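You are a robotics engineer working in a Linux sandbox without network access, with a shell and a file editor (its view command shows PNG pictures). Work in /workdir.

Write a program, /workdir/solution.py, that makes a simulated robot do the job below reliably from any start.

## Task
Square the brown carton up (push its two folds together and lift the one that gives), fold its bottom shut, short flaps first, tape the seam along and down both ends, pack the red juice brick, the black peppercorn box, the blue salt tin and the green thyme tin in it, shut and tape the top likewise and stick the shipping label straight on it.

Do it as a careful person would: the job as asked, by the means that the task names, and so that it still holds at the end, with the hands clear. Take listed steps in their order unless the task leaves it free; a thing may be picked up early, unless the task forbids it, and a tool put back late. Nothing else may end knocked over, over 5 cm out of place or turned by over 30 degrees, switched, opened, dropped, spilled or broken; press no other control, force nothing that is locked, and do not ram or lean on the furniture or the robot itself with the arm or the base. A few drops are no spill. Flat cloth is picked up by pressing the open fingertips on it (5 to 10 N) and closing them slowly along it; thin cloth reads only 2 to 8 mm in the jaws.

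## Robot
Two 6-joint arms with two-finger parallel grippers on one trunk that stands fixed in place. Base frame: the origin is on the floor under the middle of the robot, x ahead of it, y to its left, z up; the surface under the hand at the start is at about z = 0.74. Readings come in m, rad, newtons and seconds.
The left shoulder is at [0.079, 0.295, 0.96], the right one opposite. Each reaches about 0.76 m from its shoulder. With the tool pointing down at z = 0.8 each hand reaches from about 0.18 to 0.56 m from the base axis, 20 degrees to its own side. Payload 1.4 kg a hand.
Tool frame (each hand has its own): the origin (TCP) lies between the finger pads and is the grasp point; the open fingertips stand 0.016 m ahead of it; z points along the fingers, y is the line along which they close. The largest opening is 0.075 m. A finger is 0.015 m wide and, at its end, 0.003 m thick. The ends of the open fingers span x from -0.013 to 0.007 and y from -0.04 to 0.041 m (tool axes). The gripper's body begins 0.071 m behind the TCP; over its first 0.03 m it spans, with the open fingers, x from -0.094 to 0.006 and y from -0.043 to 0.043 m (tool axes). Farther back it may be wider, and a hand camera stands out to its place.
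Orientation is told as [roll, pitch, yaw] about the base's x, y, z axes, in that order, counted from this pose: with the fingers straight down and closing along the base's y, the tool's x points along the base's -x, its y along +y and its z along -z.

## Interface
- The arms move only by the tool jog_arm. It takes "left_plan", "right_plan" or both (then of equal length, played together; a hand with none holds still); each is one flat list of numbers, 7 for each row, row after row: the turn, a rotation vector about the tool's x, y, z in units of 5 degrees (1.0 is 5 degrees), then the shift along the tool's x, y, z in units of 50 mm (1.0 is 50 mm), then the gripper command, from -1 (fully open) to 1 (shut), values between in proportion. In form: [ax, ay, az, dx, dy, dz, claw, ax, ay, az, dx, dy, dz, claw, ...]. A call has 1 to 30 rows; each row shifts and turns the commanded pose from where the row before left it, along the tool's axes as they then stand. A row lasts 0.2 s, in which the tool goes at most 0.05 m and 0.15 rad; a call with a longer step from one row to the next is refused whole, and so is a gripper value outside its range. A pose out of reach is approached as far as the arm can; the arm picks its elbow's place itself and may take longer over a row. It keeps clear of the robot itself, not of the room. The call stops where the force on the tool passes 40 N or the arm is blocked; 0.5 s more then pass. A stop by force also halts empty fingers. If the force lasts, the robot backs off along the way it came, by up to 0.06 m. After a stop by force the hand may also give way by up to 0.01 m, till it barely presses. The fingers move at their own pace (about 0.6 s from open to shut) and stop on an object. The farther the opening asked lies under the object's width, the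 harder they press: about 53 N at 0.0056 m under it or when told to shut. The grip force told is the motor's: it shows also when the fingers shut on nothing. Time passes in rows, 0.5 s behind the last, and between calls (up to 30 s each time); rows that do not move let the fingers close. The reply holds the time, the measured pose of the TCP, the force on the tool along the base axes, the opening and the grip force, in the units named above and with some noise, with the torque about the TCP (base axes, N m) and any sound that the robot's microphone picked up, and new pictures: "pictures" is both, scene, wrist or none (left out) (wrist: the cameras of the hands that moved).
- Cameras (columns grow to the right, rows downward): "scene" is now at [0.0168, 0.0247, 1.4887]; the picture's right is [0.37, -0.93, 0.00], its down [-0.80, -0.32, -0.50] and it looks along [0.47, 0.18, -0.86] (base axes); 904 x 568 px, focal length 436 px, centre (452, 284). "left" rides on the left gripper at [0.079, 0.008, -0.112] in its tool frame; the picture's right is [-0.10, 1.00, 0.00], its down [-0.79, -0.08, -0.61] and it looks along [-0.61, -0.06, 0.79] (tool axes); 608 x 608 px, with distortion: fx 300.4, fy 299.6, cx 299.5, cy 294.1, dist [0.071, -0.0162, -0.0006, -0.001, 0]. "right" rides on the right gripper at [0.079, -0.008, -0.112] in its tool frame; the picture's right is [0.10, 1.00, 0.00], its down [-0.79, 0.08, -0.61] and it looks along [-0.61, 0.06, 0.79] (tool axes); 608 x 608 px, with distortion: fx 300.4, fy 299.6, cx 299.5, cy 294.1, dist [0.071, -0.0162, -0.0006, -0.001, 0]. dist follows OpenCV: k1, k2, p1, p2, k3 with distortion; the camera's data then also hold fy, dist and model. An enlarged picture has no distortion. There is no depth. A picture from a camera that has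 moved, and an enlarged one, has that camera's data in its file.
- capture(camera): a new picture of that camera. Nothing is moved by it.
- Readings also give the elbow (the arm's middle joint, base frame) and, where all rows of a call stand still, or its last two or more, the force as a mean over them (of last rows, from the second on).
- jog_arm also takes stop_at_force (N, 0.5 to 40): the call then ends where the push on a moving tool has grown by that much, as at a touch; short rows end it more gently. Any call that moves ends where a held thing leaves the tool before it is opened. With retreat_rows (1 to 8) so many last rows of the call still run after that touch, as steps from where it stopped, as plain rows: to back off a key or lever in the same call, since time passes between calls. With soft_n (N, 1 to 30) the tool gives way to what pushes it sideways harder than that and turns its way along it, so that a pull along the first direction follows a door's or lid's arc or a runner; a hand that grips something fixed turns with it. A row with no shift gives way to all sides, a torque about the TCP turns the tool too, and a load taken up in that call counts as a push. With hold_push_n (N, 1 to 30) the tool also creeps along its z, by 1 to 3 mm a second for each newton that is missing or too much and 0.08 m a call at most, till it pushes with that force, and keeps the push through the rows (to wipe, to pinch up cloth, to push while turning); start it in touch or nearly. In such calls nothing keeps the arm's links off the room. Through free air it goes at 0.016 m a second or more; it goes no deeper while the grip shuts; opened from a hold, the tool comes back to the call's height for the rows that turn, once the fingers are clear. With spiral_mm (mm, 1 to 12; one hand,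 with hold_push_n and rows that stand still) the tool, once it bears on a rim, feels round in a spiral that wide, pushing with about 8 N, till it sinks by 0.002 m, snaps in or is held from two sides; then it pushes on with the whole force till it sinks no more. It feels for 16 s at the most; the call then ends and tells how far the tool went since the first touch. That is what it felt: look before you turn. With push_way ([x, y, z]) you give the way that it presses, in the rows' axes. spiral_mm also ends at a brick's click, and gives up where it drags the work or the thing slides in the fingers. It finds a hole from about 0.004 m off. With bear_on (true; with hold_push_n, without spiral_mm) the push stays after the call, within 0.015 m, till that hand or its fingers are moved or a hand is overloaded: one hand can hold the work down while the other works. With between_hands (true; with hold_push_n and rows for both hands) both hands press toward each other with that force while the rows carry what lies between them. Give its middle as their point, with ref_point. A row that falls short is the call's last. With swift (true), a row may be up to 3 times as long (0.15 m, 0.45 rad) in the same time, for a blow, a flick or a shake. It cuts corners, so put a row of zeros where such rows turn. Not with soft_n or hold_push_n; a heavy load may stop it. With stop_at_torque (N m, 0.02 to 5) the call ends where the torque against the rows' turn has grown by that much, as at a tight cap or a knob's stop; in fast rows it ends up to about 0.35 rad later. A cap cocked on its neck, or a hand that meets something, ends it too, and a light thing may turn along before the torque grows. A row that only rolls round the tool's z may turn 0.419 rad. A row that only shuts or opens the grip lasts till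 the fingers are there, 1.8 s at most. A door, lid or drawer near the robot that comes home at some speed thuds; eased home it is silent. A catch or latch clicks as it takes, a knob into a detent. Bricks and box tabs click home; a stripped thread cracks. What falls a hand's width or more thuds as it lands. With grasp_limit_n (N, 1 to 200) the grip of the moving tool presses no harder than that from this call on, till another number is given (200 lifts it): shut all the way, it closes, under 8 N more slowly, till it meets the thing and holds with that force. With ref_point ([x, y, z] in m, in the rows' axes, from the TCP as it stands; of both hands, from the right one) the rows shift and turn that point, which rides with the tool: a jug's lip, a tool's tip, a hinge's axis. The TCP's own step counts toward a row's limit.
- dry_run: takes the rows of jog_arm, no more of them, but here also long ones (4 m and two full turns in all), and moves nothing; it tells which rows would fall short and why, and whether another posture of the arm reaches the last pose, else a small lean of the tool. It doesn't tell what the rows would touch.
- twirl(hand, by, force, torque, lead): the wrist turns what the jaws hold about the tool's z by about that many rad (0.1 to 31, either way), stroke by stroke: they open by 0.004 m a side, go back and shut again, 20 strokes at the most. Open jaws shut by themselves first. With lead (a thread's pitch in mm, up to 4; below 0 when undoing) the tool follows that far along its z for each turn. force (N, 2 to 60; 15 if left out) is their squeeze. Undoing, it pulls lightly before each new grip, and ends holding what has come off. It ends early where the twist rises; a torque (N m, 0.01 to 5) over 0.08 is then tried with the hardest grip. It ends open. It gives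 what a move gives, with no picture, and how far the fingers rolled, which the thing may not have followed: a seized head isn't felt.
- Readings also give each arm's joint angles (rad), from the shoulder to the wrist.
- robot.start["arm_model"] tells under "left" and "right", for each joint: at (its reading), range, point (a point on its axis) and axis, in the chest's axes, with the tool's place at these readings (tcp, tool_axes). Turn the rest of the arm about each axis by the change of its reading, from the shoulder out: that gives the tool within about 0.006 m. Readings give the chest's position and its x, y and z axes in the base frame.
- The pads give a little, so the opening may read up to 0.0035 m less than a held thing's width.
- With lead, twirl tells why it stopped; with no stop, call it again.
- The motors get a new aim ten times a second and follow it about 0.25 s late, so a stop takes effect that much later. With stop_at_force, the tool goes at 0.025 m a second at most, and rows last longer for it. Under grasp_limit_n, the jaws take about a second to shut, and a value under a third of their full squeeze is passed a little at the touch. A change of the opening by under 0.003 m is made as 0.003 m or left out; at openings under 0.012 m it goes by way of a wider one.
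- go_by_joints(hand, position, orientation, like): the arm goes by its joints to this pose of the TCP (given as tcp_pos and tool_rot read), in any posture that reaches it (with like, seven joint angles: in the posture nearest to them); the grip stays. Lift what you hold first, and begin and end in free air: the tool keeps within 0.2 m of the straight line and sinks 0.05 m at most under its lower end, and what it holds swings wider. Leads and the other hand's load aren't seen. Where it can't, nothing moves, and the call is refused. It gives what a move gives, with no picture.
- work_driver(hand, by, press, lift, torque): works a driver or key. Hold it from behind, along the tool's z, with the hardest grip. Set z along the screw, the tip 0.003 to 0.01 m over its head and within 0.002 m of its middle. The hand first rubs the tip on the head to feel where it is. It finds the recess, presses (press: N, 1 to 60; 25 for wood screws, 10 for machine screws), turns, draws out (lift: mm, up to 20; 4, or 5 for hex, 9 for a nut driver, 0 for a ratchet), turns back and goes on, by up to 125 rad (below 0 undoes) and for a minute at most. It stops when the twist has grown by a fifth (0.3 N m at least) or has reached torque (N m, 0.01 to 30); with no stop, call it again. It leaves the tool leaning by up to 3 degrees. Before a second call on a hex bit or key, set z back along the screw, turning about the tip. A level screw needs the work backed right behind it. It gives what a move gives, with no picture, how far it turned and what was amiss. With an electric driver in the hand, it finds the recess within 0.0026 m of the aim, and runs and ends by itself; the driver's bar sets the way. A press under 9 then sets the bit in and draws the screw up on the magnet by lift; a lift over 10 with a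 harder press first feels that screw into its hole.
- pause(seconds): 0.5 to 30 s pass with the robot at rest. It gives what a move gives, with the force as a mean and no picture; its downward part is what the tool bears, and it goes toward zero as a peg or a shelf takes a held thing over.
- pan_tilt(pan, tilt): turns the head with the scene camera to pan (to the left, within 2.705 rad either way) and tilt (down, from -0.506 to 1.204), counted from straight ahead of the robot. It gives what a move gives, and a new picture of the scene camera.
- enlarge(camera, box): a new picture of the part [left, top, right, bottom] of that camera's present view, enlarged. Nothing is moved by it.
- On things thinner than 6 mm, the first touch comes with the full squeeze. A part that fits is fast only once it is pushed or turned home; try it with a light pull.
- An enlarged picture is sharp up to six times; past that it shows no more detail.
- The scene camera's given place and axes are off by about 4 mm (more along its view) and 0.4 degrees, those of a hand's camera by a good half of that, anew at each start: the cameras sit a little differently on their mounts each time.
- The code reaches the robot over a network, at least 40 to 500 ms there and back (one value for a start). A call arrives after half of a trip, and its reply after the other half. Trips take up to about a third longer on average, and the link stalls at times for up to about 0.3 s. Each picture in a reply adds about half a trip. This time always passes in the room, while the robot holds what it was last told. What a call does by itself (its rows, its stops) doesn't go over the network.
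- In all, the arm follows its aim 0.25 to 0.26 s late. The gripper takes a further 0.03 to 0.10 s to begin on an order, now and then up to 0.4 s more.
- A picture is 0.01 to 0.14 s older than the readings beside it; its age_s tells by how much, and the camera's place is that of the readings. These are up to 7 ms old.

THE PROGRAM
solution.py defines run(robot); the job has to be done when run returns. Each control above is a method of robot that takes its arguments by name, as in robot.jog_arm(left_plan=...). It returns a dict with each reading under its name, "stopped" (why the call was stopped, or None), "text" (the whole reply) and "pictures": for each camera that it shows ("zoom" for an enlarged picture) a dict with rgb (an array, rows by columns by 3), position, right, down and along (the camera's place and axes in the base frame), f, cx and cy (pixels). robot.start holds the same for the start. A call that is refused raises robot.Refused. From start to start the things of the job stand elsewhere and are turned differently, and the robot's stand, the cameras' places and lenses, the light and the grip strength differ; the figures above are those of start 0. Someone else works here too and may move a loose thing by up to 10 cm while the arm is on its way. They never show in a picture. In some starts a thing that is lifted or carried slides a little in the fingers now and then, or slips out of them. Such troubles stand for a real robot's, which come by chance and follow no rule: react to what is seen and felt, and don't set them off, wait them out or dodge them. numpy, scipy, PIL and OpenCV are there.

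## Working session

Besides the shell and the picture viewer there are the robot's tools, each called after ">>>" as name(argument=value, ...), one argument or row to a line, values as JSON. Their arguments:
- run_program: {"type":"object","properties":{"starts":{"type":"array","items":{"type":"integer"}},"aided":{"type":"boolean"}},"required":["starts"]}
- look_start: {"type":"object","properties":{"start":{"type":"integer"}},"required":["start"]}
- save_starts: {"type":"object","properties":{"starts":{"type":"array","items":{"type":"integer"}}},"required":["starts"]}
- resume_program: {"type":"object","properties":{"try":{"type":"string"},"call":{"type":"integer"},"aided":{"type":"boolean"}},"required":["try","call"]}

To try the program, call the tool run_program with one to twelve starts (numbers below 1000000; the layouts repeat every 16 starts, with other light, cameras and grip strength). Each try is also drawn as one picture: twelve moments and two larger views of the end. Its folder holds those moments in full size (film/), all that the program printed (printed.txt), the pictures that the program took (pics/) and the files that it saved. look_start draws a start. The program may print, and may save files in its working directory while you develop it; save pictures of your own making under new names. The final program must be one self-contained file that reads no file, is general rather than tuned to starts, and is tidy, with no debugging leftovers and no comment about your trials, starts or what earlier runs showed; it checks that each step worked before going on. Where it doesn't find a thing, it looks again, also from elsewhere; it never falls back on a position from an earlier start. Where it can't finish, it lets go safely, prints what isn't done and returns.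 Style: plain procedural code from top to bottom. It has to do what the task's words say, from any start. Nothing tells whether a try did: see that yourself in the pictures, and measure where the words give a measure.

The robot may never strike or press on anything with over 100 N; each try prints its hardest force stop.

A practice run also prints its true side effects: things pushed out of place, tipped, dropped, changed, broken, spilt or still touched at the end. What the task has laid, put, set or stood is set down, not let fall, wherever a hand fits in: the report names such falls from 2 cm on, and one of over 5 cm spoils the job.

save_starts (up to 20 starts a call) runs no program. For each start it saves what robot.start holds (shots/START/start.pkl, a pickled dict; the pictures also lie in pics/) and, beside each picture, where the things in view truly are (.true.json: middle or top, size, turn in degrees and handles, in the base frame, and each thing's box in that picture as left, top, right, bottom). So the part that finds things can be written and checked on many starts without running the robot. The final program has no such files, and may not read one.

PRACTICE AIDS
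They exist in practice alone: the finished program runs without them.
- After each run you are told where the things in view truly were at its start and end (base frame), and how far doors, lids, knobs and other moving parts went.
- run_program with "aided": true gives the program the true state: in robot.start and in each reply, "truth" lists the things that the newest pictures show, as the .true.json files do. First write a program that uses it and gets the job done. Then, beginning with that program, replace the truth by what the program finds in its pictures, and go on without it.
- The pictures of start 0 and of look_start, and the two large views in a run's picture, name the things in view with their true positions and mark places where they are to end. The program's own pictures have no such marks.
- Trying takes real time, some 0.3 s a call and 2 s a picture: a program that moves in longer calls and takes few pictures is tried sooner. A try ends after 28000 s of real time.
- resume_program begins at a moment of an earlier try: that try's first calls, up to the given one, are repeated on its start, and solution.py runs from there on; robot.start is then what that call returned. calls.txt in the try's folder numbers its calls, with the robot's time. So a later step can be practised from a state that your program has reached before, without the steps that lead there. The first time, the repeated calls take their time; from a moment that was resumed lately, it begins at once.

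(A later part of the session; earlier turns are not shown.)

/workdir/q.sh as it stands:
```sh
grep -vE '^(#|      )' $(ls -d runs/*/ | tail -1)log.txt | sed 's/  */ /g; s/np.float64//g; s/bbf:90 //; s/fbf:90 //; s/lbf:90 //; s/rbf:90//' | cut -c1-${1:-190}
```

>>> run_program(
  starts=[82,88,89],
  aided=true,
)

```text
start 82: the program ran to its end; ended at 635 s after 349 calls; force stops 0; side effects: none; picture: runs/115_start82/film.png
truly, at the start (base frame, m): brown carton middle [0.368, -0.245, 0.742], turned -166.0 degrees; red juice brick middle [0.421, -0.031, 0.758], turned -65.0 degrees; brown carton inside top [0.357, -0.199, 0.818], turned -166.0 degrees; black peppercorn box middle [0.576, -0.089, 0.755], turned -54.0 degrees; blue salt tin middle [0.504, -0.121, 0.76], turned 34.0 degrees; green thyme tin middle [0.653, -0.038, 0.759], turned 104.0 degrees; shipping label middle [0.627, -0.218, 0.815], turned -128.0 degrees; brown carton back wall middle [0.222, -0.28, 0.751], turned to 178.0 degrees (shut 90.0, open 0.0); brown carton back top flap middle [0.243, -0.369, 0.751], turned to 0.0 degrees (shut 90.0, open 0.0); brown carton front bottom flap middle [0.346, -0.156, 0.742], turned to 0.0 degrees (shut 90.0, open 0.0); brown carton back bottom flap middle [0.2, -0.191, 0.751], turned to 0.0 degrees (shut 90.0, open 0.0); brown carton left bottom flap middle [0.376, -0.153, 0.748], turned to 0.0 degrees (shut 90.0, open 0.0); brown carton right bottom flap middle [0.172, -0.202, 0.744], turned to -0.0 degrees (shut 90.0, open 0.0); brown carton left wall middle [0.397, -0.238, 0.748], turned to 2.0 degrees (shut 90.0, open 0.0); brown carton front top flap middle [0.389, -0.334, 0.742], turned to 0.0 degrees (shut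 90.0, open 0.0); brown carton left top flap middle [0.417, -0.323, 0.748], turned to 0.0 degrees (shut 90.0, open 0.0)
truly, at the end (base frame, m): brown carton middle [0.367, -0.245, 0.742], turned -167.0 degrees; red juice brick middle [0.331, -0.535, 0.758], turned 139.0 degrees; brown carton inside top [0.357, -0.199, 0.818], turned -167.0 degrees; black peppercorn box middle [0.082, -0.611, 0.755], turned -37.0 degrees; blue salt tin middle [0.281, -0.763, 0.76], turned 9.0 degrees; shipping label middle [0.641, -0.221, 0.815], turned -117.0 degrees; brown carton back top flap middle [0.242, -0.367, 0.751], turned to 0.0 degrees (shut 90.0, open 0.0); brown carton front top flap middle [0.388, -0.334, 0.742], turned to 0.0 degrees (shut 90.0, open 0.0); brown carton left top flap middle [0.416, -0.323, 0.748], turned to 0.0 degrees (shut 90.0, open 0.0); brown carton back wall middle [0.221, -0.278, 0.751], turned to 178.0 degrees (shut 90.0, open 0.0); brown carton left wall middle [0.397, -0.238, 0.748], turned to 2.0 degrees (shut 90.0, open 0.0); leaflet middle [0.54, -0.584, 0.873], turned -137.0 degrees; red tape gun middle [0.162, -0.557, 0.769], turned -44.0 degrees
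truly, parts that move: brown carton back wall turns from 90 (shut) to 0 (open) degrees: 178 at the start, 178 to 178 on the way, 178 at the end; brown carton back top flap turns from 90 (shut) to 0 (open) degrees: 0 at the start, 0 to 0 on the way, 0 at the end; brown carton front bottom flap turns from 90 (shut) to 0 (open) degrees: 0 at the start, 0 to 0 on the way, 0 at the end; brown carton back bottom flap turns from 90 (shut) to 0 (open) degrees: 0 at the start, 0 to 0 on the way, 0 at the end; brown carton left bottom flap turns from 90 (shut) to 0 (open) degrees: 0 at the start, 0 to 0 on the way, 0 at the end; brown carton right bottom flap turns from 90 (shut) to 0 (open) degrees: -0 at the start, -0 to -0 on the way, -0 at the end; brown carton left wall turns from 90 (shut) to 0 (open) degrees: 2 at the start, 2 to 2 on the way, 2 at the end; brown carton front top flap turns from 90 (shut) to 0 (open) degrees: 0 at the start, 0 to 0 on the way, 0 at the end
Stopped, as the label's feeder does not slide. Not done: making room, squaring the carton up, standing it bottom up, folding the bottom, taping the bottom, turning the carton over, packing, folding the top, taping the top, putting the gun back, putting the feeder back, sticking the label on.

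start 88: the program ran to its end; ended at 670 s after 355 calls; force stops 0; side effects: none; picture: runs/115_start88/film.png
truly, at the start (base frame, m): brown carton middle [0.251, -0.18, 0.742], turned -135.0 degrees; red juice brick middle [0.415, -0.086, 0.758], turned 83.0 degrees; brown carton inside top [0.218, -0.147, 0.818], turned -135.0 degrees; black peppercorn box middle [0.42, 0.15, 0.755], turned -49.0 degrees; blue salt tin middle [0.529, -0.017, 0.76], turned 35.0 degrees; green thyme tin middle [0.366, -0.004, 0.759], turned -91.0 degrees; shipping label middle [0.495, -0.142, 0.815], turned -135.0 degrees; brown carton front top flap middle [0.316, -0.245, 0.742], turned to 0.0 degrees (shut 90.0, open 0.0); brown carton left top flap middle [0.334, -0.221, 0.748], turned to 0.0 degrees (shut 90.0, open 0.0); brown carton back top flap middle [0.21, -0.351, 0.751], turned to 0.0 degrees (shut 90.0, open 0.0); brown carton left wall middle [0.272, -0.159, 0.748], turned to 2.0 degrees (shut 90.0, open 0.0); brown carton back wall middle [0.145, -0.286, 0.751], turned to 178.0 degrees (shut 90.0, open 0.0); brown carton left bottom flap middle [0.21, -0.097, 0.748], turned to 0.0 degrees (shut 90.0, open 0.0); brown carton front bottom flap middle [0.186, -0.116, 0.742], turned to 0.0 degrees (shut 90.0, open 0.0); brown carton back bottom flap middle [0.08, -0.222, 0.751], turned to 0.0 degrees (shut 90.0, open 0.0); label feeder middle [0.513, -0.16, 0.777], turned -135.0 degrees
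truly, at the end (base frame, m): brown carton middle [0.251, -0.18, 0.742], turned -135.0 degrees; red juice brick middle [0.185, -0.708, 0.758], turned -107.0 degrees; brown carton inside top [0.218, -0.147, 0.818], turned -135.0 degrees; black peppercorn box middle [0.276, 0.012, 0.755], turned -52.0 degrees; blue salt tin middle [0.202, -0.555, 0.76], turned -144.0 degrees; green thyme tin middle [0.253, -0.779, 0.759], turned 81.0 degrees; shipping label middle [0.508, -0.155, 0.815], turned -135.0 degrees; leaflet middle [0.455, -0.533, 0.873], turned -135.0 degrees; brown carton back top flap middle [0.21, -0.351, 0.751], turned to 0.0 degrees (shut 90.0, open 0.0); brown carton front top flap middle [0.316, -0.245, 0.742], turned to 0.0 degrees (shut 90.0, open 0.0); brown carton left top flap middle [0.334, -0.221, 0.748], turned to 0.0 degrees (shut 90.0, open 0.0); brown carton back wall middle [0.145, -0.286, 0.751], turned to 178.0 degrees (shut 90.0, open 0.0)
truly, parts that move: brown carton front top flap turns from 90 (shut) to 0 (open) degrees: 0 at the start, 0 to 0 on the way, 0 at the end; brown carton left top flap turns from 90 (shut) to 0 (open) degrees: 0 at the start, 0 to 0 on the way, 0 at the end; brown carton back top flap turns from 90 (shut) to 0 (open) degrees: 0 at the start, 0 to 0 on the way, 0 at the end; brown carton left wall turns from 90 (shut) to 0 (open) degrees: 2 at the start, 2 to 2 on the way, 2 at the end; brown carton back wall turns from 90 (shut) to 0 (open) degrees: 178 at the start, 178 to 178 on the way, 178 at the end; brown carton left bottom flap turns from 90 (shut) to 0 (open) degrees: 0 at the start, 0 to 0 on the way, 0 at the end; brown carton front bottom flap turns from 90 (shut) to 0 (open) degrees: 0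 at the start, 0 to 0 on the way, 0 at the end; brown carton back bottom flap turns from 90 (shut) to 0 (open) degrees: 0 at the start, 0 to 0 on the way, 0 at the end
Stopped, as the label's feeder does not slide. Not done: making room, squaring the carton up, standing it bottom up, folding the bottom, taping the bottom, turning the carton over, packing, folding the top, taping the top, putting the gun back, putting the feeder back, sticking the label on.

start 89: the program ran to its end; ended at 226 s after 145 calls; force stops 0; side effects: none; picture: runs/115_start89/film.png
truly, at the start (base frame, m): brown carton middle [0.251, -0.18, 0.742], turned -135.0 degrees; red juice brick middle [0.53, 0.056, 0.758], turned -106.0 degrees; brown carton inside top [0.218, -0.147, 0.818], turned -135.0 degrees; black peppercorn box middle [0.285, 0.013, 0.755], turned 167.0 degrees; blue salt tin middle [0.408, 0.167, 0.76], turned 38.0 degrees; green thyme tin middle [0.431, -0.234, 0.759], turned 127.0 degrees; shipping label middle [0.495, -0.142, 0.815], turned -135.0 degrees; brown carton left bottom flap middle [0.21, -0.097, 0.748], turned to 0.0 degrees (shut 90.0, open 0.0); brown carton front top flap middle [0.316, -0.245, 0.742], turned to 0.0 degrees (shut 90.0, open 0.0); brown carton left top flap middle [0.334, -0.221, 0.748], turned to 0.0 degrees (shut 90.0, open 0.0); brown carton back top flap middle [0.21, -0.351, 0.751], turned to 0.0 degrees (shut 90.0, open 0.0); brown carton front bottom flap middle [0.186, -0.116, 0.742], turned to 0.0 degrees (shut 90.0, open 0.0); brown carton left wall middle [0.272, -0.159, 0.748], turned to 2.0 degrees (shut 90.0, open 0.0); brown carton back wall middle [0.145, -0.286, 0.751], turned to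 178.0 degrees (shut 90.0, open 0.0); leaflet middle [0.455, -0.533, 0.873], turned -135.0 degrees; label feeder middle [0.513, -0.16, 0.777], turned -135.0 degrees
truly, at the end (base frame, m): brown carton middle [0.251, -0.18, 0.742], turned -135.0 degrees; red juice brick middle [0.53, 0.056, 0.758], turned -106.0 degrees; brown carton inside top [0.218, -0.147, 0.818], turned -135.0 degrees; black peppercorn box middle [0.285, 0.013, 0.755], turned 167.0 degrees; blue salt tin middle [0.408, 0.167, 0.76], turned 38.0 degrees; green thyme tin middle [0.431, -0.234, 0.759], turned 127.0 degrees; shipping label middle [0.495, -0.142, 0.815], turned -135.0 degrees; leaflet middle [0.455, -0.533, 0.873], turned -135.0 degrees; brown carton back top flap middle [0.21, -0.351, 0.751], turned to 0.0 degrees (shut 90.0, open 0.0); brown carton front top flap middle [0.316, -0.245, 0.742], turned to 0.0 degrees (shut 90.0, open 0.0); brown carton left top flap middle [0.334, -0.221, 0.748], turned to 0.0 degrees (shut 90.0, open 0.0); brown carton back wall middle [0.145, -0.286, 0.751], turned to 178.0 degrees (shut 90.0, open 0.0)
truly, parts that move: brown carton left bottom flap turns from 90 (shut) to 0 (open) degrees: 0 at the start, 0 to 0 on the way, 0 at the end; brown carton front top flap turns from 90 (shut) to 0 (open) degrees: 0 at the start, 0 to 0 on the way, 0 at the end; brown carton left top flap turns from 90 (shut) to 0 (open) degrees: 0 at the start, 0 to 0 on the way, 0 at the end; brown carton back top flap turns from 90 (shut) to 0 (open) degrees: 0 at the start, 0 to 0 on the way, 0 at the end; brown carton front bottom flap turns from 90 (shut) to 0 (open) degrees: 0 at the start, 0 to 0 on the way, 0 at the end; brown carton left wall turns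 from 90 (shut) to 0 (open) degrees: 2 at the start, 2 to 2 on the way, 2 at the end; brown carton back wall turns from 90 (shut) to 0 (open) degrees: 178 at the start, 178 to 178 on the way, 178 at the end; brown carton back bottom flap turns from 90 (shut) to 0 (open) degrees: 0 at the start, 0 to 0 on the way, 0 at the end
Stopped, as the check after it failed. Not done: making room, squaring the carton up, standing it bottom up, folding the bottom, taping the bottom, turning the carton over, packing, folding the top, taping the top, putting the gun back, putting the feeder back, sticking the label on.
```

```bash
cd /workdir; for s in 82 88; do echo == $s; awk '/shove label/{n++} n>=1&&n<=2' runs/115_start$s/log.txt | sed 's/np.float64//g; s/  */ /g' | grep -v "^sync\| T \|search" | cut -c1-170 | head -42; grep "at label" runs/115_start$s/log.txt | awk '$3>0.6' | tail -9 | cut -c1-90; done
```

```text
== 82
 shove label right [ 0.024 -0.019 0. ] -0.1
#204 t=370.5 r p=[ 0.5439 -0.1511 0.8433] F=[ 2. -0.9 -1.3] o=0.0699
#205 t=372.1 r p=[ 0.5727 -0.179 0.7828] F=[ 2. -0.5 -2. ] o=0.0699
#206 t=373.3 r p=[ 0.5869 -0.1844 0.7673] F=[ 2.3 -0.7 -2.3] o=0.0699
#207 t=374.3 r p=[ 0.5875 -0.1848 0.7667] F=[ 2.1 -0.7 -2.2] o=0.0699
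#208 t=376.9 r p=[ 0.6049 -0.2008 0.7813] F=[ 4.7 -3.6 0.6] o=0.0699
#209 t=378.3 r p=[ 0.6073 -0.2024 0.782 ] F=[10. -5.5 -2.9] o=0.0701
#210 t=379.7 r p=[ 0.6177 -0.2065 0.7829] F=[11.8 -6.4 -3.9] o=0.0699
#211 t=380.9 r p=[ 0.6223 -0.2086 0.7853] F=[11.6 -6.9 -2.6] o=0.0699
 l [ 0.019 0.24 -0.757] [ 0. 0. -0.1] r [-0.015 0.004 -0.011] [-5.5 1.8 12.5]
#212 t=383.1 r p=[ 0.6147 -0.2021 0.7751] F=[ 1.1 -0.4 -2.1] o=0.0701
#213 t=384.9 r p=[ 0.5697 -0.171 0.8301] F=[-2.7 0.7 2.6] o=0.0699
#214 t=387.9 r p=[ 0.3147 -0.3762 1.1315] F=[-1. 0.3 1.3] o=0.0699
 at label 1.00 [ 0.641 -0.226 0.815] -39 err [-1 0 0] 0.4
 chose right [55, 0, 180, 0.7] -0.0003 {'carton': ((0.002), 4)}
 shove label right [ 0.01 -0.009 0. ] -0.1
#216 t=392.0 r p=[ 0.5591 -0.1601 0.8447] F=[ 1.5 -1. -1.3] o=0.0699
#217 t=393.6 r p=[ 0.5872 -0.188 0.7836] F=[ 2. -0.8 -1.9] o=0.0699
#218 t=394.8 r p=[ 0.6012 -0.1934 0.7658] F=[ 1.9 -0.6 -2.2] o=0.0699
#219 t=395.9 r p=[ 0.6026 -0.1945 0.7655] F=[ 1.4 -0.5 -1.5] o=0.0699
#220 t=398.4 r p=[ 0.6196 -0.2104 0.7805] F=[ 4.1 -3.5 1.1] o=0.0699
#221 t=399.4 r p=[ 0.6197 -0.2115 0.7809] F=[ 6.3 -4.4 -0.5] o=0.0699
#222 t=400.4 r p=[ 0.6202 -0.2118 0.7809] F=[ 9.2 -5.4 -2. ] o=0.0701
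 l [ 0.019 0.24 -0.757] [ 0.1 0. -0.1] r [-0.012 -0. -0.008] [-4.4 1.4 9.8]
#223 t=402.4 r p=[ 0.612 -0.2057 0.7705] F=[ 0.1 0.2 -0.9] o=0.0699
#224 t=404.2 r p=[ 0.5688 -0.1706 0.8298] F=[-2.6 0.8 2.5] o=0.0699
#225 t=407.2 r p=[ 0.3149 -0.3764 1.1309] F=[-1.1 0.9 1.6] o=0.0699
 at label 0.46 [ 0.65 -0.234 0.815] -32 err [ 28 -18 1] -0.3
#227 t=410.8 r p=[ 0.5592 -0.2942 1.0355] F=[ 0.2 0.9 -0.8] o=0.0750
#229 t=414.1 r p=[ 0.3164 -0.3749 1.1361] F=[-0.4 -0.2 -0.2] o=0.0750
 at label 0.51 [ 0.648 -0.23 0.815] -32 err [ 26 -14 1] 0.1
 hunt label 1.0
 at label [ 0.621 -0.214 0.815] -31 err [-1 2 1] 0.6
 at label 0.96 [ 0.619 -0.214 0.815] -32 err [-3 2 1] 0.1
 chose right [55, 0, 180, 0.7] -0.0001 {'carton': ((0.002), 4)}
  at label 1.00 [ 0.639 -0.219  0.815] -28 err [-2  1  0] 0.5
  at label  [ 0.638 -0.218  0.815] -27 err [-3  2  0] 0.7
  at label 1.00 [ 0.639 -0.219  0.815] -27 err [-2  1  0] 0.5
  at label 0.90 [ 0.637 -0.222  0.815] -27 err [-4 -2  0] 0.5
  at label 0.97 [ 0.638 -0.221  0.815] -27 err [-3  0  0] 0.9
  at label 0.96 [ 0.636 -0.223  0.815] -27 err [-5 -2  0] -0.2
  at label  [ 0.638 -0.218  0.815] -27 err [-3  3  0] 0.1
  at label 1.00 [ 0.639 -0.22   0.815] -27 err [-2  1  0] -0.3
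  at label 0.87 [ 0.639 -0.222  0.815] -27 err [-2 -1  0] 0.0
== 88
 shove label right [ 0.023 -0.023 0. ] 1.0
#239 t=443.7 r p=[ 0.426 -0.0671 0.8516] F=[-0.4 -0. 0.6] o=0.0692
#240 t=445.2 r p=[ 0.4556 -0.0938 0.7941] F=[ 1.5 -0.7 -0.1] o=0.0692
#241 t=446.4 r p=[ 0.4606 -0.1078 0.7786] F=[ 0.7 -0.9 0. ] o=0.0692
#242 t=447.3 r p=[ 0.4596 -0.1093 0.7767] F=[ 0.5 -0.6 0.1] o=0.0692
#243 t=449.3 r p=[ 0.4775 -0.1242 0.7869] F=[ 2.3 -2.7 1. ] o=0.0692
#244 t=450.6 r p=[ 0.4836 -0.1203 0.7869] F=[ 7. -6.6 -0.5] o=0.0692
#245 t=452.0 r p=[ 0.4914 -0.1259 0.7827] F=[ 9.1 -8.1 -0.4] o=0.0692
#246 t=452.9 r p=[ 0.4921 -0.1284 0.783 ] F=[ 8.7 -8.6 0.4] o=0.0692
#247 t=453.9 r p=[ 0.4917 -0.13 0.7836] F=[10.2 -9.3 0.7] o=0.0692
#248 t=454.8 r p=[ 0.4954 -0.1362 0.7886] F=[ 9.3 -8.7 1.1] o=0.0692
 l [ 0.071 -0.157 -0.671] [-0.9 -0.3 -2. ] r [ 0.01 -0.003 -0.005] [ 8.2 -0.4 9.8]
#249 t=456.6 r p=[ 0.4859 -0.1318 0.7809] F=[-0.7 0.7 -0.2] o=0.0692
#250 t=458.3 r p=[ 0.4455 -0.0953 0.8418] F=[-2.2 1.6 0.9] o=0.0692
#251 t=463.4 r p=[ 0.3166 -0.3802 1.1434] F=[-0.7 0.7 0.5] o=0.0692
 at label 1.00 [ 0.509 -0.156 0.815] -44 err [ 1 -1 0] -0.3
 chose right [55, 0, 0, 1] 0.004 {}
 shove label right [ 0.01 -0.008 0. ] 1.0
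#253 t=469.7 r p=[ 0.4334 -0.083 0.8501] F=[1.2 0.1 0. ] o=0.0692
#254 t=471.2 r p=[ 0.4672 -0.1068 0.7954] F=[ 2.1 -1. -0.4] o=0.0692
#255 t=472.4 r p=[ 0.4728 -0.1208 0.7765] F=[ 1.6 -1. -0.1] o=0.0692
#256 t=473.3 r p=[ 0.4732 -0.121 0.7766] F=[ 0.6 -1. 0.2] o=0.0690
#257 t=475.3 r p=[ 0.4891 -0.1388 0.7874] F=[ 2.8 -2.4 0.9] o=0.0692
#258 t=476.2 r p=[ 0.4926 -0.1367 0.7877] F=[ 4.7 -4. 0.2] o=0.0692
#259 t=477.2 r p=[ 0.4951 -0.1351 0.7879] F=[ 7.2 -5.6 -0.7] o=0.0692
 l [ 0.072 -0.156 -0.671] [-1.2 -0.9 -2. ] r [ 0.009 -0.004 -0.005] [ 4.6 -1.1 7.8]
#260 t=478.7 r p=[ 0.4844 -0.1308 0.7781] F=[-0.2 0.8 -0.3] o=0.0692
#261 t=480.5 r p=[ 0.4458 -0.0934 0.8427] F=[-2.2 1.3 0.7] o=0.0692
#262 t=485.6 r p=[ 0.3187 -0.3781 1.1432] F=[-1.3 1.2 0.7] o=0.0692
 at label 1.00 [ 0.509 -0.156 0.815] -44 err [ 1 -1 0] -0.3
 chose right [55, 0, 0, 1] 0.004 {}
  at label 1.00 [ 0.509 -0.156  0.815] -44 err [ 1 -1  0] -0.3
  at label 1.00 [ 0.509 -0.156  0.815] -44 err [ 1 -1  0] -0.3
  at label 1.00 [ 0.509 -0.156  0.815] -44 err [ 1 -1  0] -0.3
  at label 1.00 [ 0.509 -0.156  0.815] -44 err [ 1 -1  0] -0.3
  at label 1.00 [ 0.509 -0.156  0.815] -44 err [ 1 -1  0] -0.3
  at label 1.00 [ 0.509 -0.156  0.815] -44 err [ 1 -1  0] -0.4
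  at label 1.00 [ 0.509 -0.156  0.815] -44 err [ 1 -1  0] -0.4
  at label 1.00 [ 0.509 -0.156  0.815] -44 err [ 1 -1  0] -0.4
  at label 1.00 [ 0.509 -0.156  0.815] -44 err [ 1 -1  0] 0.6
```

```bash
cd /workdir && awk '/BEGIN making/{n++} n' runs/115_start89/log.txt | sed 's/np.float64//g; s/  */ /g' | grep -v "^sync\| T \|search\| l \[" | cut -c1-170 | head -70
```

```text
BEGIN making room 103 156
 chose right [] -0.061 {'reach': ((0.09), 1, [-2.5, 0.2, 2.6, 0.4, 0.2, 1.3]), 'self': ((-0.061), 1)}
 chose right [] -0.0454 {'self': ((-0.045), 1)}
 chose right [] -0.0195 {'self': ((-0.02), 1)}
 chose right [] -0.0449 {'self': ((-0.045), 1)}
 chose right [] -0.0098 {'self': ((-0.01), 1)}
 chose right [] -0.0611 {'self': ((-0.061), 1)}
 chose right [] -0.0464 {'self': ((-0.046), 1)}
 chose right [] -0.0203 {'self': ((-0.02), 1)}
 chose right [] -0.0661 {'self': ((-0.066), 1)}
 chose right [] -0.0099 {'self': ((-0.01), 1)}
 chose right [] -0.0766 {'reach': ((0.12), 1, [-2.5, 0.1, 2.8, 0.3, 0.3, 1.3]), 'self': ((-0.077), 1)}
 chose right [] -0.0464 {'self': ((-0.046), 1)}
 chose right [] -0.0357 {'self': ((-0.036), 1)}
 chose right [] -0.0683 {'self': ((-0.068), 1)}
 chose right [] -0.0281 {'self': ((-0.028), 1)}
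 chose right [] -0.0897 {'reach': ((0.01), 1, [-2.6, 0.2, 2.7, 0.3, 0.2, 1.2]), 'self': ((-0.09), 1)}
 chose right [] -0.0523 {'self': ((-0.052), 1)}
 chose right [] -0.0489 {'self': ((-0.049), 1)}
 chose right [] -0.0569 {'self': ((-0.057), 1)}
 chose right [] -0.0413 {'self': ((-0.041), 1)}
 chose right [] -1.0064 {'reach': ((-0.06), 1, [-2.6, 0.2, 2.7, 0.4, 0.2, 1.1]), 'self': ((-0.085), 1)}
 chose right [] -0.057 {'self': ((-0.057), 1)}
 chose right [] -0.0536 {'self': ((-0.054), 1)}
 chose right [] -0.0611 {'self': ((-0.061), 1)}
 chose right [] -0.0461 {'self': ((-0.046), 1)}
 chose right [] -1.0086 {'reach': ((-0.09), 1, [-2.7, 0.2, 2.6, 0.4, 0.2, 1.1]), 'self': ((-0.071), 1)}
 chose right [] -0.0522 {'self': ((-0.052), 1)}
 chose right [] -0.0487 {'self': ((-0.049), 1)}
 chose right [] -0.0563 {'reach': ((0.11), 1, [-2.5, 0.1, 2.7, 0.5, 0.5, -1.9]), 'self': ((-0.056), 1)}
 chose right [] -0.0411 {'self': ((-0.041), 1)}
 chose right [] -1.0061 {'reach': ((-0.06), 1, [-2.6, 0.3, 2.5, 0.4, 0.2, 1.1]), 'plate': ((-0.025), 0), 'self': ((-0.059), 1)}
 chose right [] -0.039 {'self': ((-0.039), 1)}
 chose right [] -0.0355 {'self': ((-0.035), 1)}
 chose right [] -0.0446 {'reach': ((0.12), 1, [-2.5, 0.2, 2.6, 0.5, 0.5, -1.9]), 'self': ((-0.045), 1)}
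 chose right [] -0.0278 {'self': ((-0.028), 1)}
 chose right [] -1.0003 {'reach': ((-0.0), 1, [-2.6, 0.3, 2.5, 0.4, 0.2, 1.2]), 'self': ((-0.049), 1)}
 chose right [] -0.0247 {'self': ((-0.025), 1)}
 chose right [] -0.0185 {'self': ((-0.018), 1)}
 chose right [] -0.0272 {'self': ((-0.027), 1)}
 chose right [] -0.0096 {'self': ((-0.01), 1)}
 chose right [] -0.043 {'reach': ((0.07), 1, [-2.5, 0.3, 2.5, 0.4, 0.2, 1.3]), 'self': ((-0.043), 1)}
 chose right [] -0.0177 {'self': ((-0.018), 1)}
 chose right [] -0.0184 {'self': ((-0.018), 1)}
 chose right [] -0.0179 {'self': ((-0.018), 1)}
 chose right [] -0.0024 {'self': ((-0.002), 1)}
 chose right [] -0.0298 {'reach': ((0.15), 1, [-2.4, 0.3, 2.5, 0.4, 0.3, 1.3]), 'self': ((-0.03), 1)}
 chose right [] -0.0278 {'self': ((-0.028), 1)}
 chose right [] -0.0166 {'self': ((-0.017), 1)}
 chose right [] -0.0185 {'plate': ((0.006), 0), 'self': ((-0.019), 1)}
 chose right [] 0.0054 {'self': ((0.005), 1)}
 chose right [] -0.025 {'self': ((-0.025), 1)}
 chose right [] -0.0229 {'self': ((-0.023), 1)}
 chose right [] -0.0119 {'self': ((-0.012), 1)}
 chose right [] -0.0301 {'self': ((-0.03), 1)}
 chose right [] 0.0092 {'self': ((0.009), 1)}
 chose right [] -0.0298 {'self': ((-0.03), 1)}
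 chose right [] -0.0277 {'self': ((-0.028), 1)}
 chose right [] -0.0168 {'self': ((-0.017), 1)}
 chose right [] -0.0349 {'plate': ((0.005), 0), 'self': ((-0.035), 1)}
 chose right [] 0.005 {'self': ((0.005), 1)}
 chose right [] -0.0431 {'self': ((-0.043), 1)}
 chose right [] -0.0409 {'self': ((-0.041), 1)}
 chose right [] -0.02 {'self': ((-0.02), 1)}
 chose right [] -0.0481 {'plate': ((0.0), 0), 'self': ((-0.048), 1)}
 chose right [] -0.0036 {'self': ((-0.004), 1)}
STEP draw_gun 103 156
 chose right [0, 0, 180] 0.01 {}
#104 t=163.6 r p=[ 0.0486 -0.4975 0.836 ] F=[ 0.2 0.2 -2.8] o=0.0550
#105 t=164.8 r p=[ 0.0511 -0.4965 0.8046] F=[ 0.1 0.3 -2.6] o=0.0550
```

```bash
cd /workdir; ls; wc -l src/*; ls runs | tail -12
```

```text
b.sh
cal.pkl
dev.py
dg.sh
dv.py
e1.py
e_.py
ed.py
fl2.py
fl_.py
g88_107.jpg
g88_111.jpg
g89_107.jpg
g89_111.jpg
gun0.py
job1.py
job1_old.py
l.sh
label1.py
last.sh
lg.sh
lib2.py
ll.sh
log.txt
m.png
m.sh
marks.pkl
mk.py
mm.sh
mock.py
mont.py
o.py
off.py
old
p1.py
p2.py
pack1.py
pics
pr2_.py
pr3_.py
pr_.py
q.sh
r.sh
rl.sh
runs
see1.py
shots
solution.py
sq.sh
src
st1.py
start0
t1.py
t10.py
t11.py
t12.py
t13.py
t14.py
t15.py
t16.py
t17.py
t2.py
t2_.py
t3.py
t4.py
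t5.py
t6.py
t7.py
t8.py
t_.py
tab.py
tape1.py
tr.sh
v
x16.py
x17.py
x20.py
x21.py
x30.py
x31.py
x32.py
x33.out
x33.py
x34.py
x35.py
x36.py
x37.py
x38.py
x40.py
x41.py
x42.py
x43.py
   311 src/a_arm.py
   134 src/b_see.py
   176 src/c_find.py
   269 src/d_square.py
    71 src/e_gun.py
   222 src/f_fold.py
   110 src/g_tape.py
   188 src/h_pack.py
    52 src/i_label.py
    72 src/i_room.py
    41 src/j_run.py
    49 src/z_dev.py
  1695 total
110_start1
111_start82
111_start88
111_start89
112_start89
113_start89
114_start82
114_start88
114_start89
115_start82
115_start88
115_start89
```

```bash
cd /workdir; cat src/i_room.py
```

```text
# ---- making room on a crowded table
def drawing_way(name, top, step):
    """The best way for the right hand's open fingertips to ride on this point of a thing's top, by this step."""
    out = heading(top - BASE['right']) / D; points = top + 0.04 * Z, top, top + step / 2, top + step, top + step + 0.04 * Z
    options = ways(lambda lean, turn, camera: [tool(lean, out + turn, camera, p) for p in points], (0, 10, 20), (0, 40, -40), (180, 0))
    return pick('right', np.eye(4), options, 0.01, width=0.055, skip=[name])
def draw_along(name, top, step):
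    """Press on a thing's top, and draw it along the table by this step."""
    (above, *way, off), _ = best(drawing_way(name, top, step))[0]
    travel('right', above, 0.055); servo('right', shifted(way[0], 0.012 * Z)); push('right', way[0], -8 * Z); push('right', way, 2 * unit(step) - 8 * Z, 0.04)
    for force in (3.5, 5, 6.5, 8):
        loc(way[-1], 'drawn')  # dev
        if dot(way[-1][:3, 3] - tip('right'), unit(step)) > 0.005: push('right', way[-1], force * unit(step) - 8 * Z, 0.04)
    lift_off('right', way[-1], (off - way[-1])[:3, 3])
def free_gun():
    """If the gun lies too near the robot to be gripped, draw it a little away; that is where it will be put back."""
    def reach(G): return max(gun_reach(grip, G) for grip in GRIPS)
    def draw_gun(): draw_along('gun', at(S['at']['gun'] @ ROLL[0], 0, 0, ROLL[1][2]), (goal - S['at']['gun'])[:3, 3]); set_thing('gun', goal)
    def drawn():
        park(); locate('gun')
        return reach(S['at']['gun']) > 0
    if reach(S['at']['gun']) > -0.3: return
    S['home']['gun'] = goal = max((shifted(S['at']['gun'], 0.036 * level(a * D)) for a in range(0, 360, 30)), key=reach); persist(draw_gun, drawn)
def lane(G):
    """The room that the label's feeder takes up on its way between this frame and the one beside its own place."""
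    home = S['home']['label']; x, y, _ = at(inv(home), G[:3, 3])
    return box(home @ offset(0.026 + x, y / 2, -0.0375), 0.118, 0.12 + abs(y), 0.075)
def slide_feeder(goal):
    """Push the label's feeder along one of its axes into this frame, a step at a time; pushing a little upward eases it."""
    def rest(): return (goal - S['at']['label'])[:3, 3]
    axis = max([*goal[:3, :2].T, *-goal[:3, :2].T], key=lambda axis: dot(axis, rest()))
    for _ in range(10):
        way = rest()
        if dot(way, axis) < 0.005: return
        choices = [(11.5 * axis + 3.5 * Z, way * min(1, far / norm(way)) + 0.004 * axis, hand) for far in (0.15, 0.1, 0.05) for hand in HANDS]
        if attempt(shove, 'label', *search(lambda how: [shoving_way('label', *how)[1]], choices, [0.45 - 3 * norm(how[1]) for how in choices])[0]): let_go()
        park(); locate('label')
    raise Failed("the label's feeder does not slide")
def clear_table():
    """Plan where the carton is to be opened, and move the items, the label's feeder and the gun that would be in the way."""
    free_gun(); things = dict(S['things']); home = S['at']['label']
    for name in ('gun', *ITEMS): del S['things'][name]
    def rate(G):
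        set_thing('label', G); yield 1 if G is home else clearance([lane(G)], 'label') / 0.008
        yield search(opening_rating, *opening_spots())[1]
    shifts = [V(x, y * side, 0) for x, y in ((0.027, 0.027), (0.028, 0.3), (0.028, 0.35), (0.028, 0.4)) for side in (1, -1)]
    aside = search(rate, [home] + [home @ offset(*shift) for shift in shifts], np.r_[0, 0.5 + norm(np.array(shifts))])[0]
    set_thing('label', aside); goal = search(opening_rating, *opening_spots())[0]
    P('  feeder', np.round(at(inv(home), aside[:3, 3]), 3), 'opening', np.round(goal[:2, 3], 3), round(heading(goal[:3, 0]) / D))  # dev
    S['busy'] = [lane(aside), *panels(*raised(goal, 135)), *[(T @ SHEET[0], SHEET[1]) for T in sheet_path(sheet(), goal)[0]]]; set_thing('label', home); S['things'] = things
    for least in (0.5, -np.inf):
        names = [name for name in ITEMS if handy(name, S['things'][name][0][0]) < least or aside is not home and aloof(S['at'][name]) < 0]
        while names: move_item(names.pop(np.argmax([any_grasp(name, S['things'][name][0][0])[1] for name in names])), PACKING)
    for G in (home @ offset(at(inv(home), aside[:3, 3])[0], 0, 0), aside) * (aside is not home): slide_feeder(G)
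    clear_gun()
def feeder_back():
    """Draw the carton out of the way to the label if need be, and slide the label's feeder back if it is far from its place."""
    home, now = S['home']['label'], S['at']['label']; K, *shape = carton_state()
    def away(): return norm((S['at']['label'] - home)[:3, 3]) > 0.047
    def clear(): return min(box_gap(lane(now), at(T, CORNERS * half)).min() for T, half in S['things']['carton'])
    def rate(step):
        set_carton(shifted(K, step), *shape); yield min(clear() - 0.02, clearance(S['things']['carton']), inside(at(S['K'], CORNERS * V(0.1, 0.07, 0)))) / 0.025
        yield drawing_way('carton', seam(K)[:3, 3], step)[1]
        yield best_label_grip()[1]
    def draw_carton(): draw_along('carton', seam(S['K'])[:3, 3], spot - S['K'][:3, 3]); set_carton(frame(S['K'][:3, :3], spot), *shape)
    if not away() and best_label_grip()[1] > -0.2: return
    goal = home @ offset(0.02, 0, 0) if away() else now
    steps = spread_over(np.eye(4), V(0.21, 0.21), 0.03); set_thing('label', goal); spot = K[:3, 3] + search(rate, steps, norm(steps))[0]; set_thing('label', now); set_carton(K, *shape)
    P('  spot', np.round(spot, 3))  # dev
    persist(draw_carton, lambda: measure() and norm(spot - S['K'][:3, 3]) < 0.02); locate('label')
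    if away(): slide_feeder(goal)
    if away(): raise Failed("the label's feeder is not back in its place")
```

```bash
cd /workdir; grep -v chose runs/115_start89/log.txt | sed -n '/STEP draw_gun/,$p' | head -80; echo; grep -n "def shoving_way" -A22 src/h_pack.py
```

```text
STEP draw_gun 103 156
#104 t=163.6 r p=[ 0.0486 -0.4975  0.836 ] F=[ 0.2  0.2 -2.8] o=0.0550
#105 t=164.8 r p=[ 0.0511 -0.4965  0.8046] F=[ 0.1  0.3 -2.6] o=0.0550
#106 t=165.7 r p=[ 0.0512 -0.4958  0.8043] F=[ 0.1  0.1 -1.8] o=0.0550
#107 t=166.8 r p=[ 0.051  -0.498   0.7915] F=[-0.   0.2 -6. ] o=0.0550
#108 t=168.8 r p=[ 0.0504 -0.5261  0.7911] F=[-0.1 -2.4 -5.8] o=0.0550
   T drawn ([0.251, -0.18, 0.742], -135.0, 0) 
       l [ 0.89   0.14  -0.416] [-1.8  0.8  0.3] r [ 0.007 -0.001  0.002] [-2.4 -0.   5.8]
#109 t=169.9 r p=[ 0.0501 -0.5361  0.7911] F=[-0.1 -3.  -5.8] o=0.0550
   T drawn ([0.251, -0.18, 0.742], -135.0, 0) 
       l [ 0.89   0.14  -0.416] [-1.8  0.8  0.3] r [-0.003 -0.001  0.002] [-3.   0.1  5.8]
   T drawn ([0.251, -0.18, 0.742], -135.0, 0) 
       l [ 0.89   0.14  -0.416] [-1.8  0.8  0.3] r [-0.003 -0.001  0.002] [-3.   0.1  5.8]
   T drawn ([0.251, -0.18, 0.742], -135.0, 0) 
       l [ 0.89   0.14  -0.416] [-1.8  0.8  0.3] r [-0.003 -0.001  0.002] [-3.   0.1  5.8]
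#110 t=171.0 r p=[ 0.0507 -0.5298  0.7926] F=[-0.2 -0.2  0.7] o=0.0550
#111 t=172.2 r p=[ 0.0508 -0.5303  0.8297] F=[-0.2 -0.3  3. ] o=0.0550
#112 t=175.3 r p=[ 0.3123 -0.3797  1.1428] F=[-0.7  0.1  0.9] o=0.0550
  at gun 0.00 [ 0.018 -0.52   0.769] -34 err [-1 -9  0] 8.1
#114 t=178.7 r p=[ 0.0426 -0.5221  0.9459] F=[-0.7  0.  -0.8] o=0.0750
#116 t=181.7 r p=[ 0.3117 -0.3794  1.1397] F=[-1.3  1.2  1.7] o=0.0750
  at gun 0.67 [ 0.021 -0.512  0.769] -39 err [ 2 -1  0] 2.7
STEP draw_gun 116 182
#117 t=184.8 r p=[ 0.0538 -0.5286  0.8356] F=[ 0.1  0.3 -2. ] o=0.0550
#118 t=186.1 r p=[ 0.0522 -0.5267  0.8044] F=[ 0.1  0.3 -1.6] o=0.0550
#119 t=186.9 r p=[ 0.0518 -0.5262  0.8038] F=[ 0.   0.1 -0.6] o=0.0550
#120 t=188.0 r p=[ 0.052  -0.5288  0.7909] F=[-0.1  0.2 -5.8] o=0.0550
#121 t=189.5 r p=[ 0.0505 -0.5299  0.7911] F=[-0.8 -2.2 -5.8] o=0.0551
   T drawn ([0.251, -0.18, 0.742], -135.0, 0) 
       l [ 0.891  0.154 -0.416] [-1.8  0.8  0.2] r [0.006 0.001 0.002] [-2.2 -0.7  5.8]
#122 t=190.7 r p=[ 0.0499 -0.5319  0.7909] F=[-1.3 -3.5 -5.8] o=0.0550
   T drawn ([0.251, -0.18, 0.742], -135.0, 0) 
       l [ 0.891  0.154 -0.416] [-1.8  0.8  0.2] r [0.004 0.    0.002] [-3.6 -1.2  5.8]
   T drawn ([0.251, -0.18, 0.742], -135.0, 0) 
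       l [ 0.891  0.154 -0.416] [-1.8  0.8  0.2] r [0.004 0.    0.002] [-3.6 -1.2  5.8]
   T drawn ([0.251, -0.18, 0.742], -135.0, 0) 
       l [ 0.891  0.154 -0.416] [-1.8  0.8  0.2] r [0.004 0.    0.002] [-3.6 -1.2  5.8]
#123 t=191.7 r p=[ 0.0504 -0.5321  0.7917] F=[-0.3 -0.3  1.5] o=0.0550
#124 t=193.0 r p=[ 0.0508 -0.5326  0.8272] F=[-0.4 -0.3  5.3] o=0.0550
#125 t=196.1 r p=[ 0.3086 -0.3826  1.1409] F=[-0.6  0.1  1. ] o=0.0550
  at gun 0.00 [ 0.018 -0.52   0.769] -34 err [-1 -9  0] 8.1
#127 t=199.1 r p=[ 0.0592 -0.5316  0.9174] F=[-0.8  0.1 -1.2] o=0.0750
#129 t=201.8 r p=[ 0.3142 -0.3828  1.1423] F=[-1.   1.   1.7] o=0.0750
  at gun 0.71 [ 0.02  -0.513  0.769] -38 err [ 1 -2  0] 4.3
STEP draw_gun 129 202
#130 t=205.1 r p=[ 0.0541 -0.5283  0.8352] F=[-0.1  0.3 -1.6] o=0.0550
#131 t=206.3 r p=[ 0.0514 -0.5268  0.8059] F=[-0.1  0.3 -2.6] o=0.0550
#132 t=207.2 r p=[ 0.0518 -0.5259  0.8044] F=[-0.1 -0.  -2.1] o=0.0550
#133 t=208.3 r p=[ 0.0523 -0.5287  0.7911] F=[-0.1  0.2 -6. ] o=0.0550
#134 t=209.7 r p=[ 0.0509 -0.5297  0.7913] F=[-0.7 -2.2 -6. ] o=0.0551
   T drawn ([0.251, -0.18, 0.742], -135.0, 0) 
       l [ 0.89   0.152 -0.416] [-2.1  0.9  0.2] r [0.006 0.001 0.002] [-2.2 -0.6  6. ]
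#135 t=210.8 r p=[ 0.0505 -0.5317  0.7911] F=[-1.2 -3.4 -5.8] o=0.0550
   T drawn ([0.251, -0.18, 0.742], -135.0, 0) 
       l [ 0.89   0.152 -0.416] [-2.1  0.9  0.2] r [0.004 0.    0.002] [-3.5 -1.   5.8]
   T drawn ([0.251, -0.18, 0.742], -135.0, 0) 
       l [ 0.89   0.152 -0.416] [-2.1  0.9  0.2] r [0.004 0.    0.002] [-3.5 -1.   5.8]
   T drawn ([0.251, -0.18, 0.742], -135.0, 0) 
       l [ 0.89   0.152 -0.416] [-2.1  0.9  0.2] r [0.004 0.    0.002] [-3.5 -1.   5.8]
#136 t=211.9 r p=[ 0.0515 -0.5329  0.7922] F=[-0.3 -0.2  0.9] o=0.0550
#137 t=213.1 r p=[ 0.0505 -0.5329  0.828 ] F=[-0.2 -0.4  4.3] o=0.0550
#138 t=216.3 r p=[ 0.3133 -0.3779  1.1436] F=[-0.3  0.3  0.7] o=0.0550
  at gun 0.00 [ 0.018 -0.52   0.769] -34 err [-1 -8  0] 9.1
#140 t=219.7 r p=[ 0.023  -0.5918  0.888 ] F=[-0.8  0.8 -3.8] o=0.0750
#142 t=222.8 r p=[ 0.3148 -0.3804  1.1399] F=[-2.1  1.3  2.3] o=0.0750
  at gun 0.89 [ 0.021 -0.51   0.769] -41 err [2 2 0] 2.0
TROUBLE the check after it failed
#143 t=223.8 l p=[0.2322 0.3487 1.2093] F=[ 0.2 -0.7 -0. ] o=0.0750
#144 t=224.6 r p=[ 0.3155 -0.3786  1.1401] F=[-0.  -0.1  0. ] o=0.0750
#145 t=225.5 l p=[0.2318 0.3502 1.2093] F=[ 0.6 -0.8 -0.3] o=0.0750
FAILED making room the check after it failed

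45:def shoving_way(name, force, step, hand):
46-    """The best way for both fingertips to push a thing by this step, with this force from behind."""
47-    G, half = bulk(name); axis = unit(force * V(1, 1, 0)); behind = G[:3, 3] - half[2] * Z - axis * (dot(np.abs(axis @ G[:3, :3]), half) + 0.005)
48-    stops = (0, 0.012, 0.09), (0, 0.012, 0), (0, 0, 0), (0.5, 0, 0), (1, 0, 0), (1, 0.012, 0), (1, 0.012, 0.09)
49-    def way(pitch, roll, camera, height):
50-        R = rz(heading(axis)) @ rx(roll * D) @ aim_axes(pitch * D, 0, camera * D); flank = (2 - height) * half[2] * max(-np.tan(pitch * D), 0)
51-        return [frame(R, behind + part * step - (back + flank) * axis + height * half[2] * Z - up * unit(R[:, 2] - 0.5 * Z)) for part, back, up in stops]
52-    options = ways(way, (55, 45, 30, 15, 0, -10, -20), (0, 15, -15, 30, -30, 45, -45), (0, 180), (0.7, 1, 1.35))
53-    moving = [(np.array([shifted(T, part * step) for part, _, _ in stops]), half) for T, half in S['things'][name]]
54-    return pick(hand, np.eye(4), options, 0.004, force, width=shoving_width(name), skip={name} - {'carton'}, touch=['carton'], tips=8, carton=moving + S['things']['carton'] * (name != 'carton'))
55-def shove(name, force, step, hand):
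56-    """Push a thing along the table with about this force, harder while it lags."""
57-    (near, behind, *on, back, off), _ = best(shoving_way(name, force, step, hand))[0]
58-    P('  shove', name, hand, np.round(step, 3), round(_, 1))  # dev
59-    travel(hand, near, shoving_width(name)); go(hand, between(near, behind, 0.8)); servo(hand, behind, limit=5); part = 0.7
60-    for T in on:
61-        push(hand, T, part * force, 0.04)
62-        while part < 1.35 and dot(T[:3, 3] - tip(hand), unit(step)) > 0.004: part += 0.12; push(hand, T, part * force, 0.04)
63-    loc(on[-1], 'shoved')  # dev
64-    if name == 'carton': set_carton(shifted(S['K'], step), S['skew'], S['flaps'])
65-    else: set_thing(name, shifted(S['at'][name], step))
66-    push(hand, back, 0 * Z); go(hand, off)
67-def shove_item(name):
```

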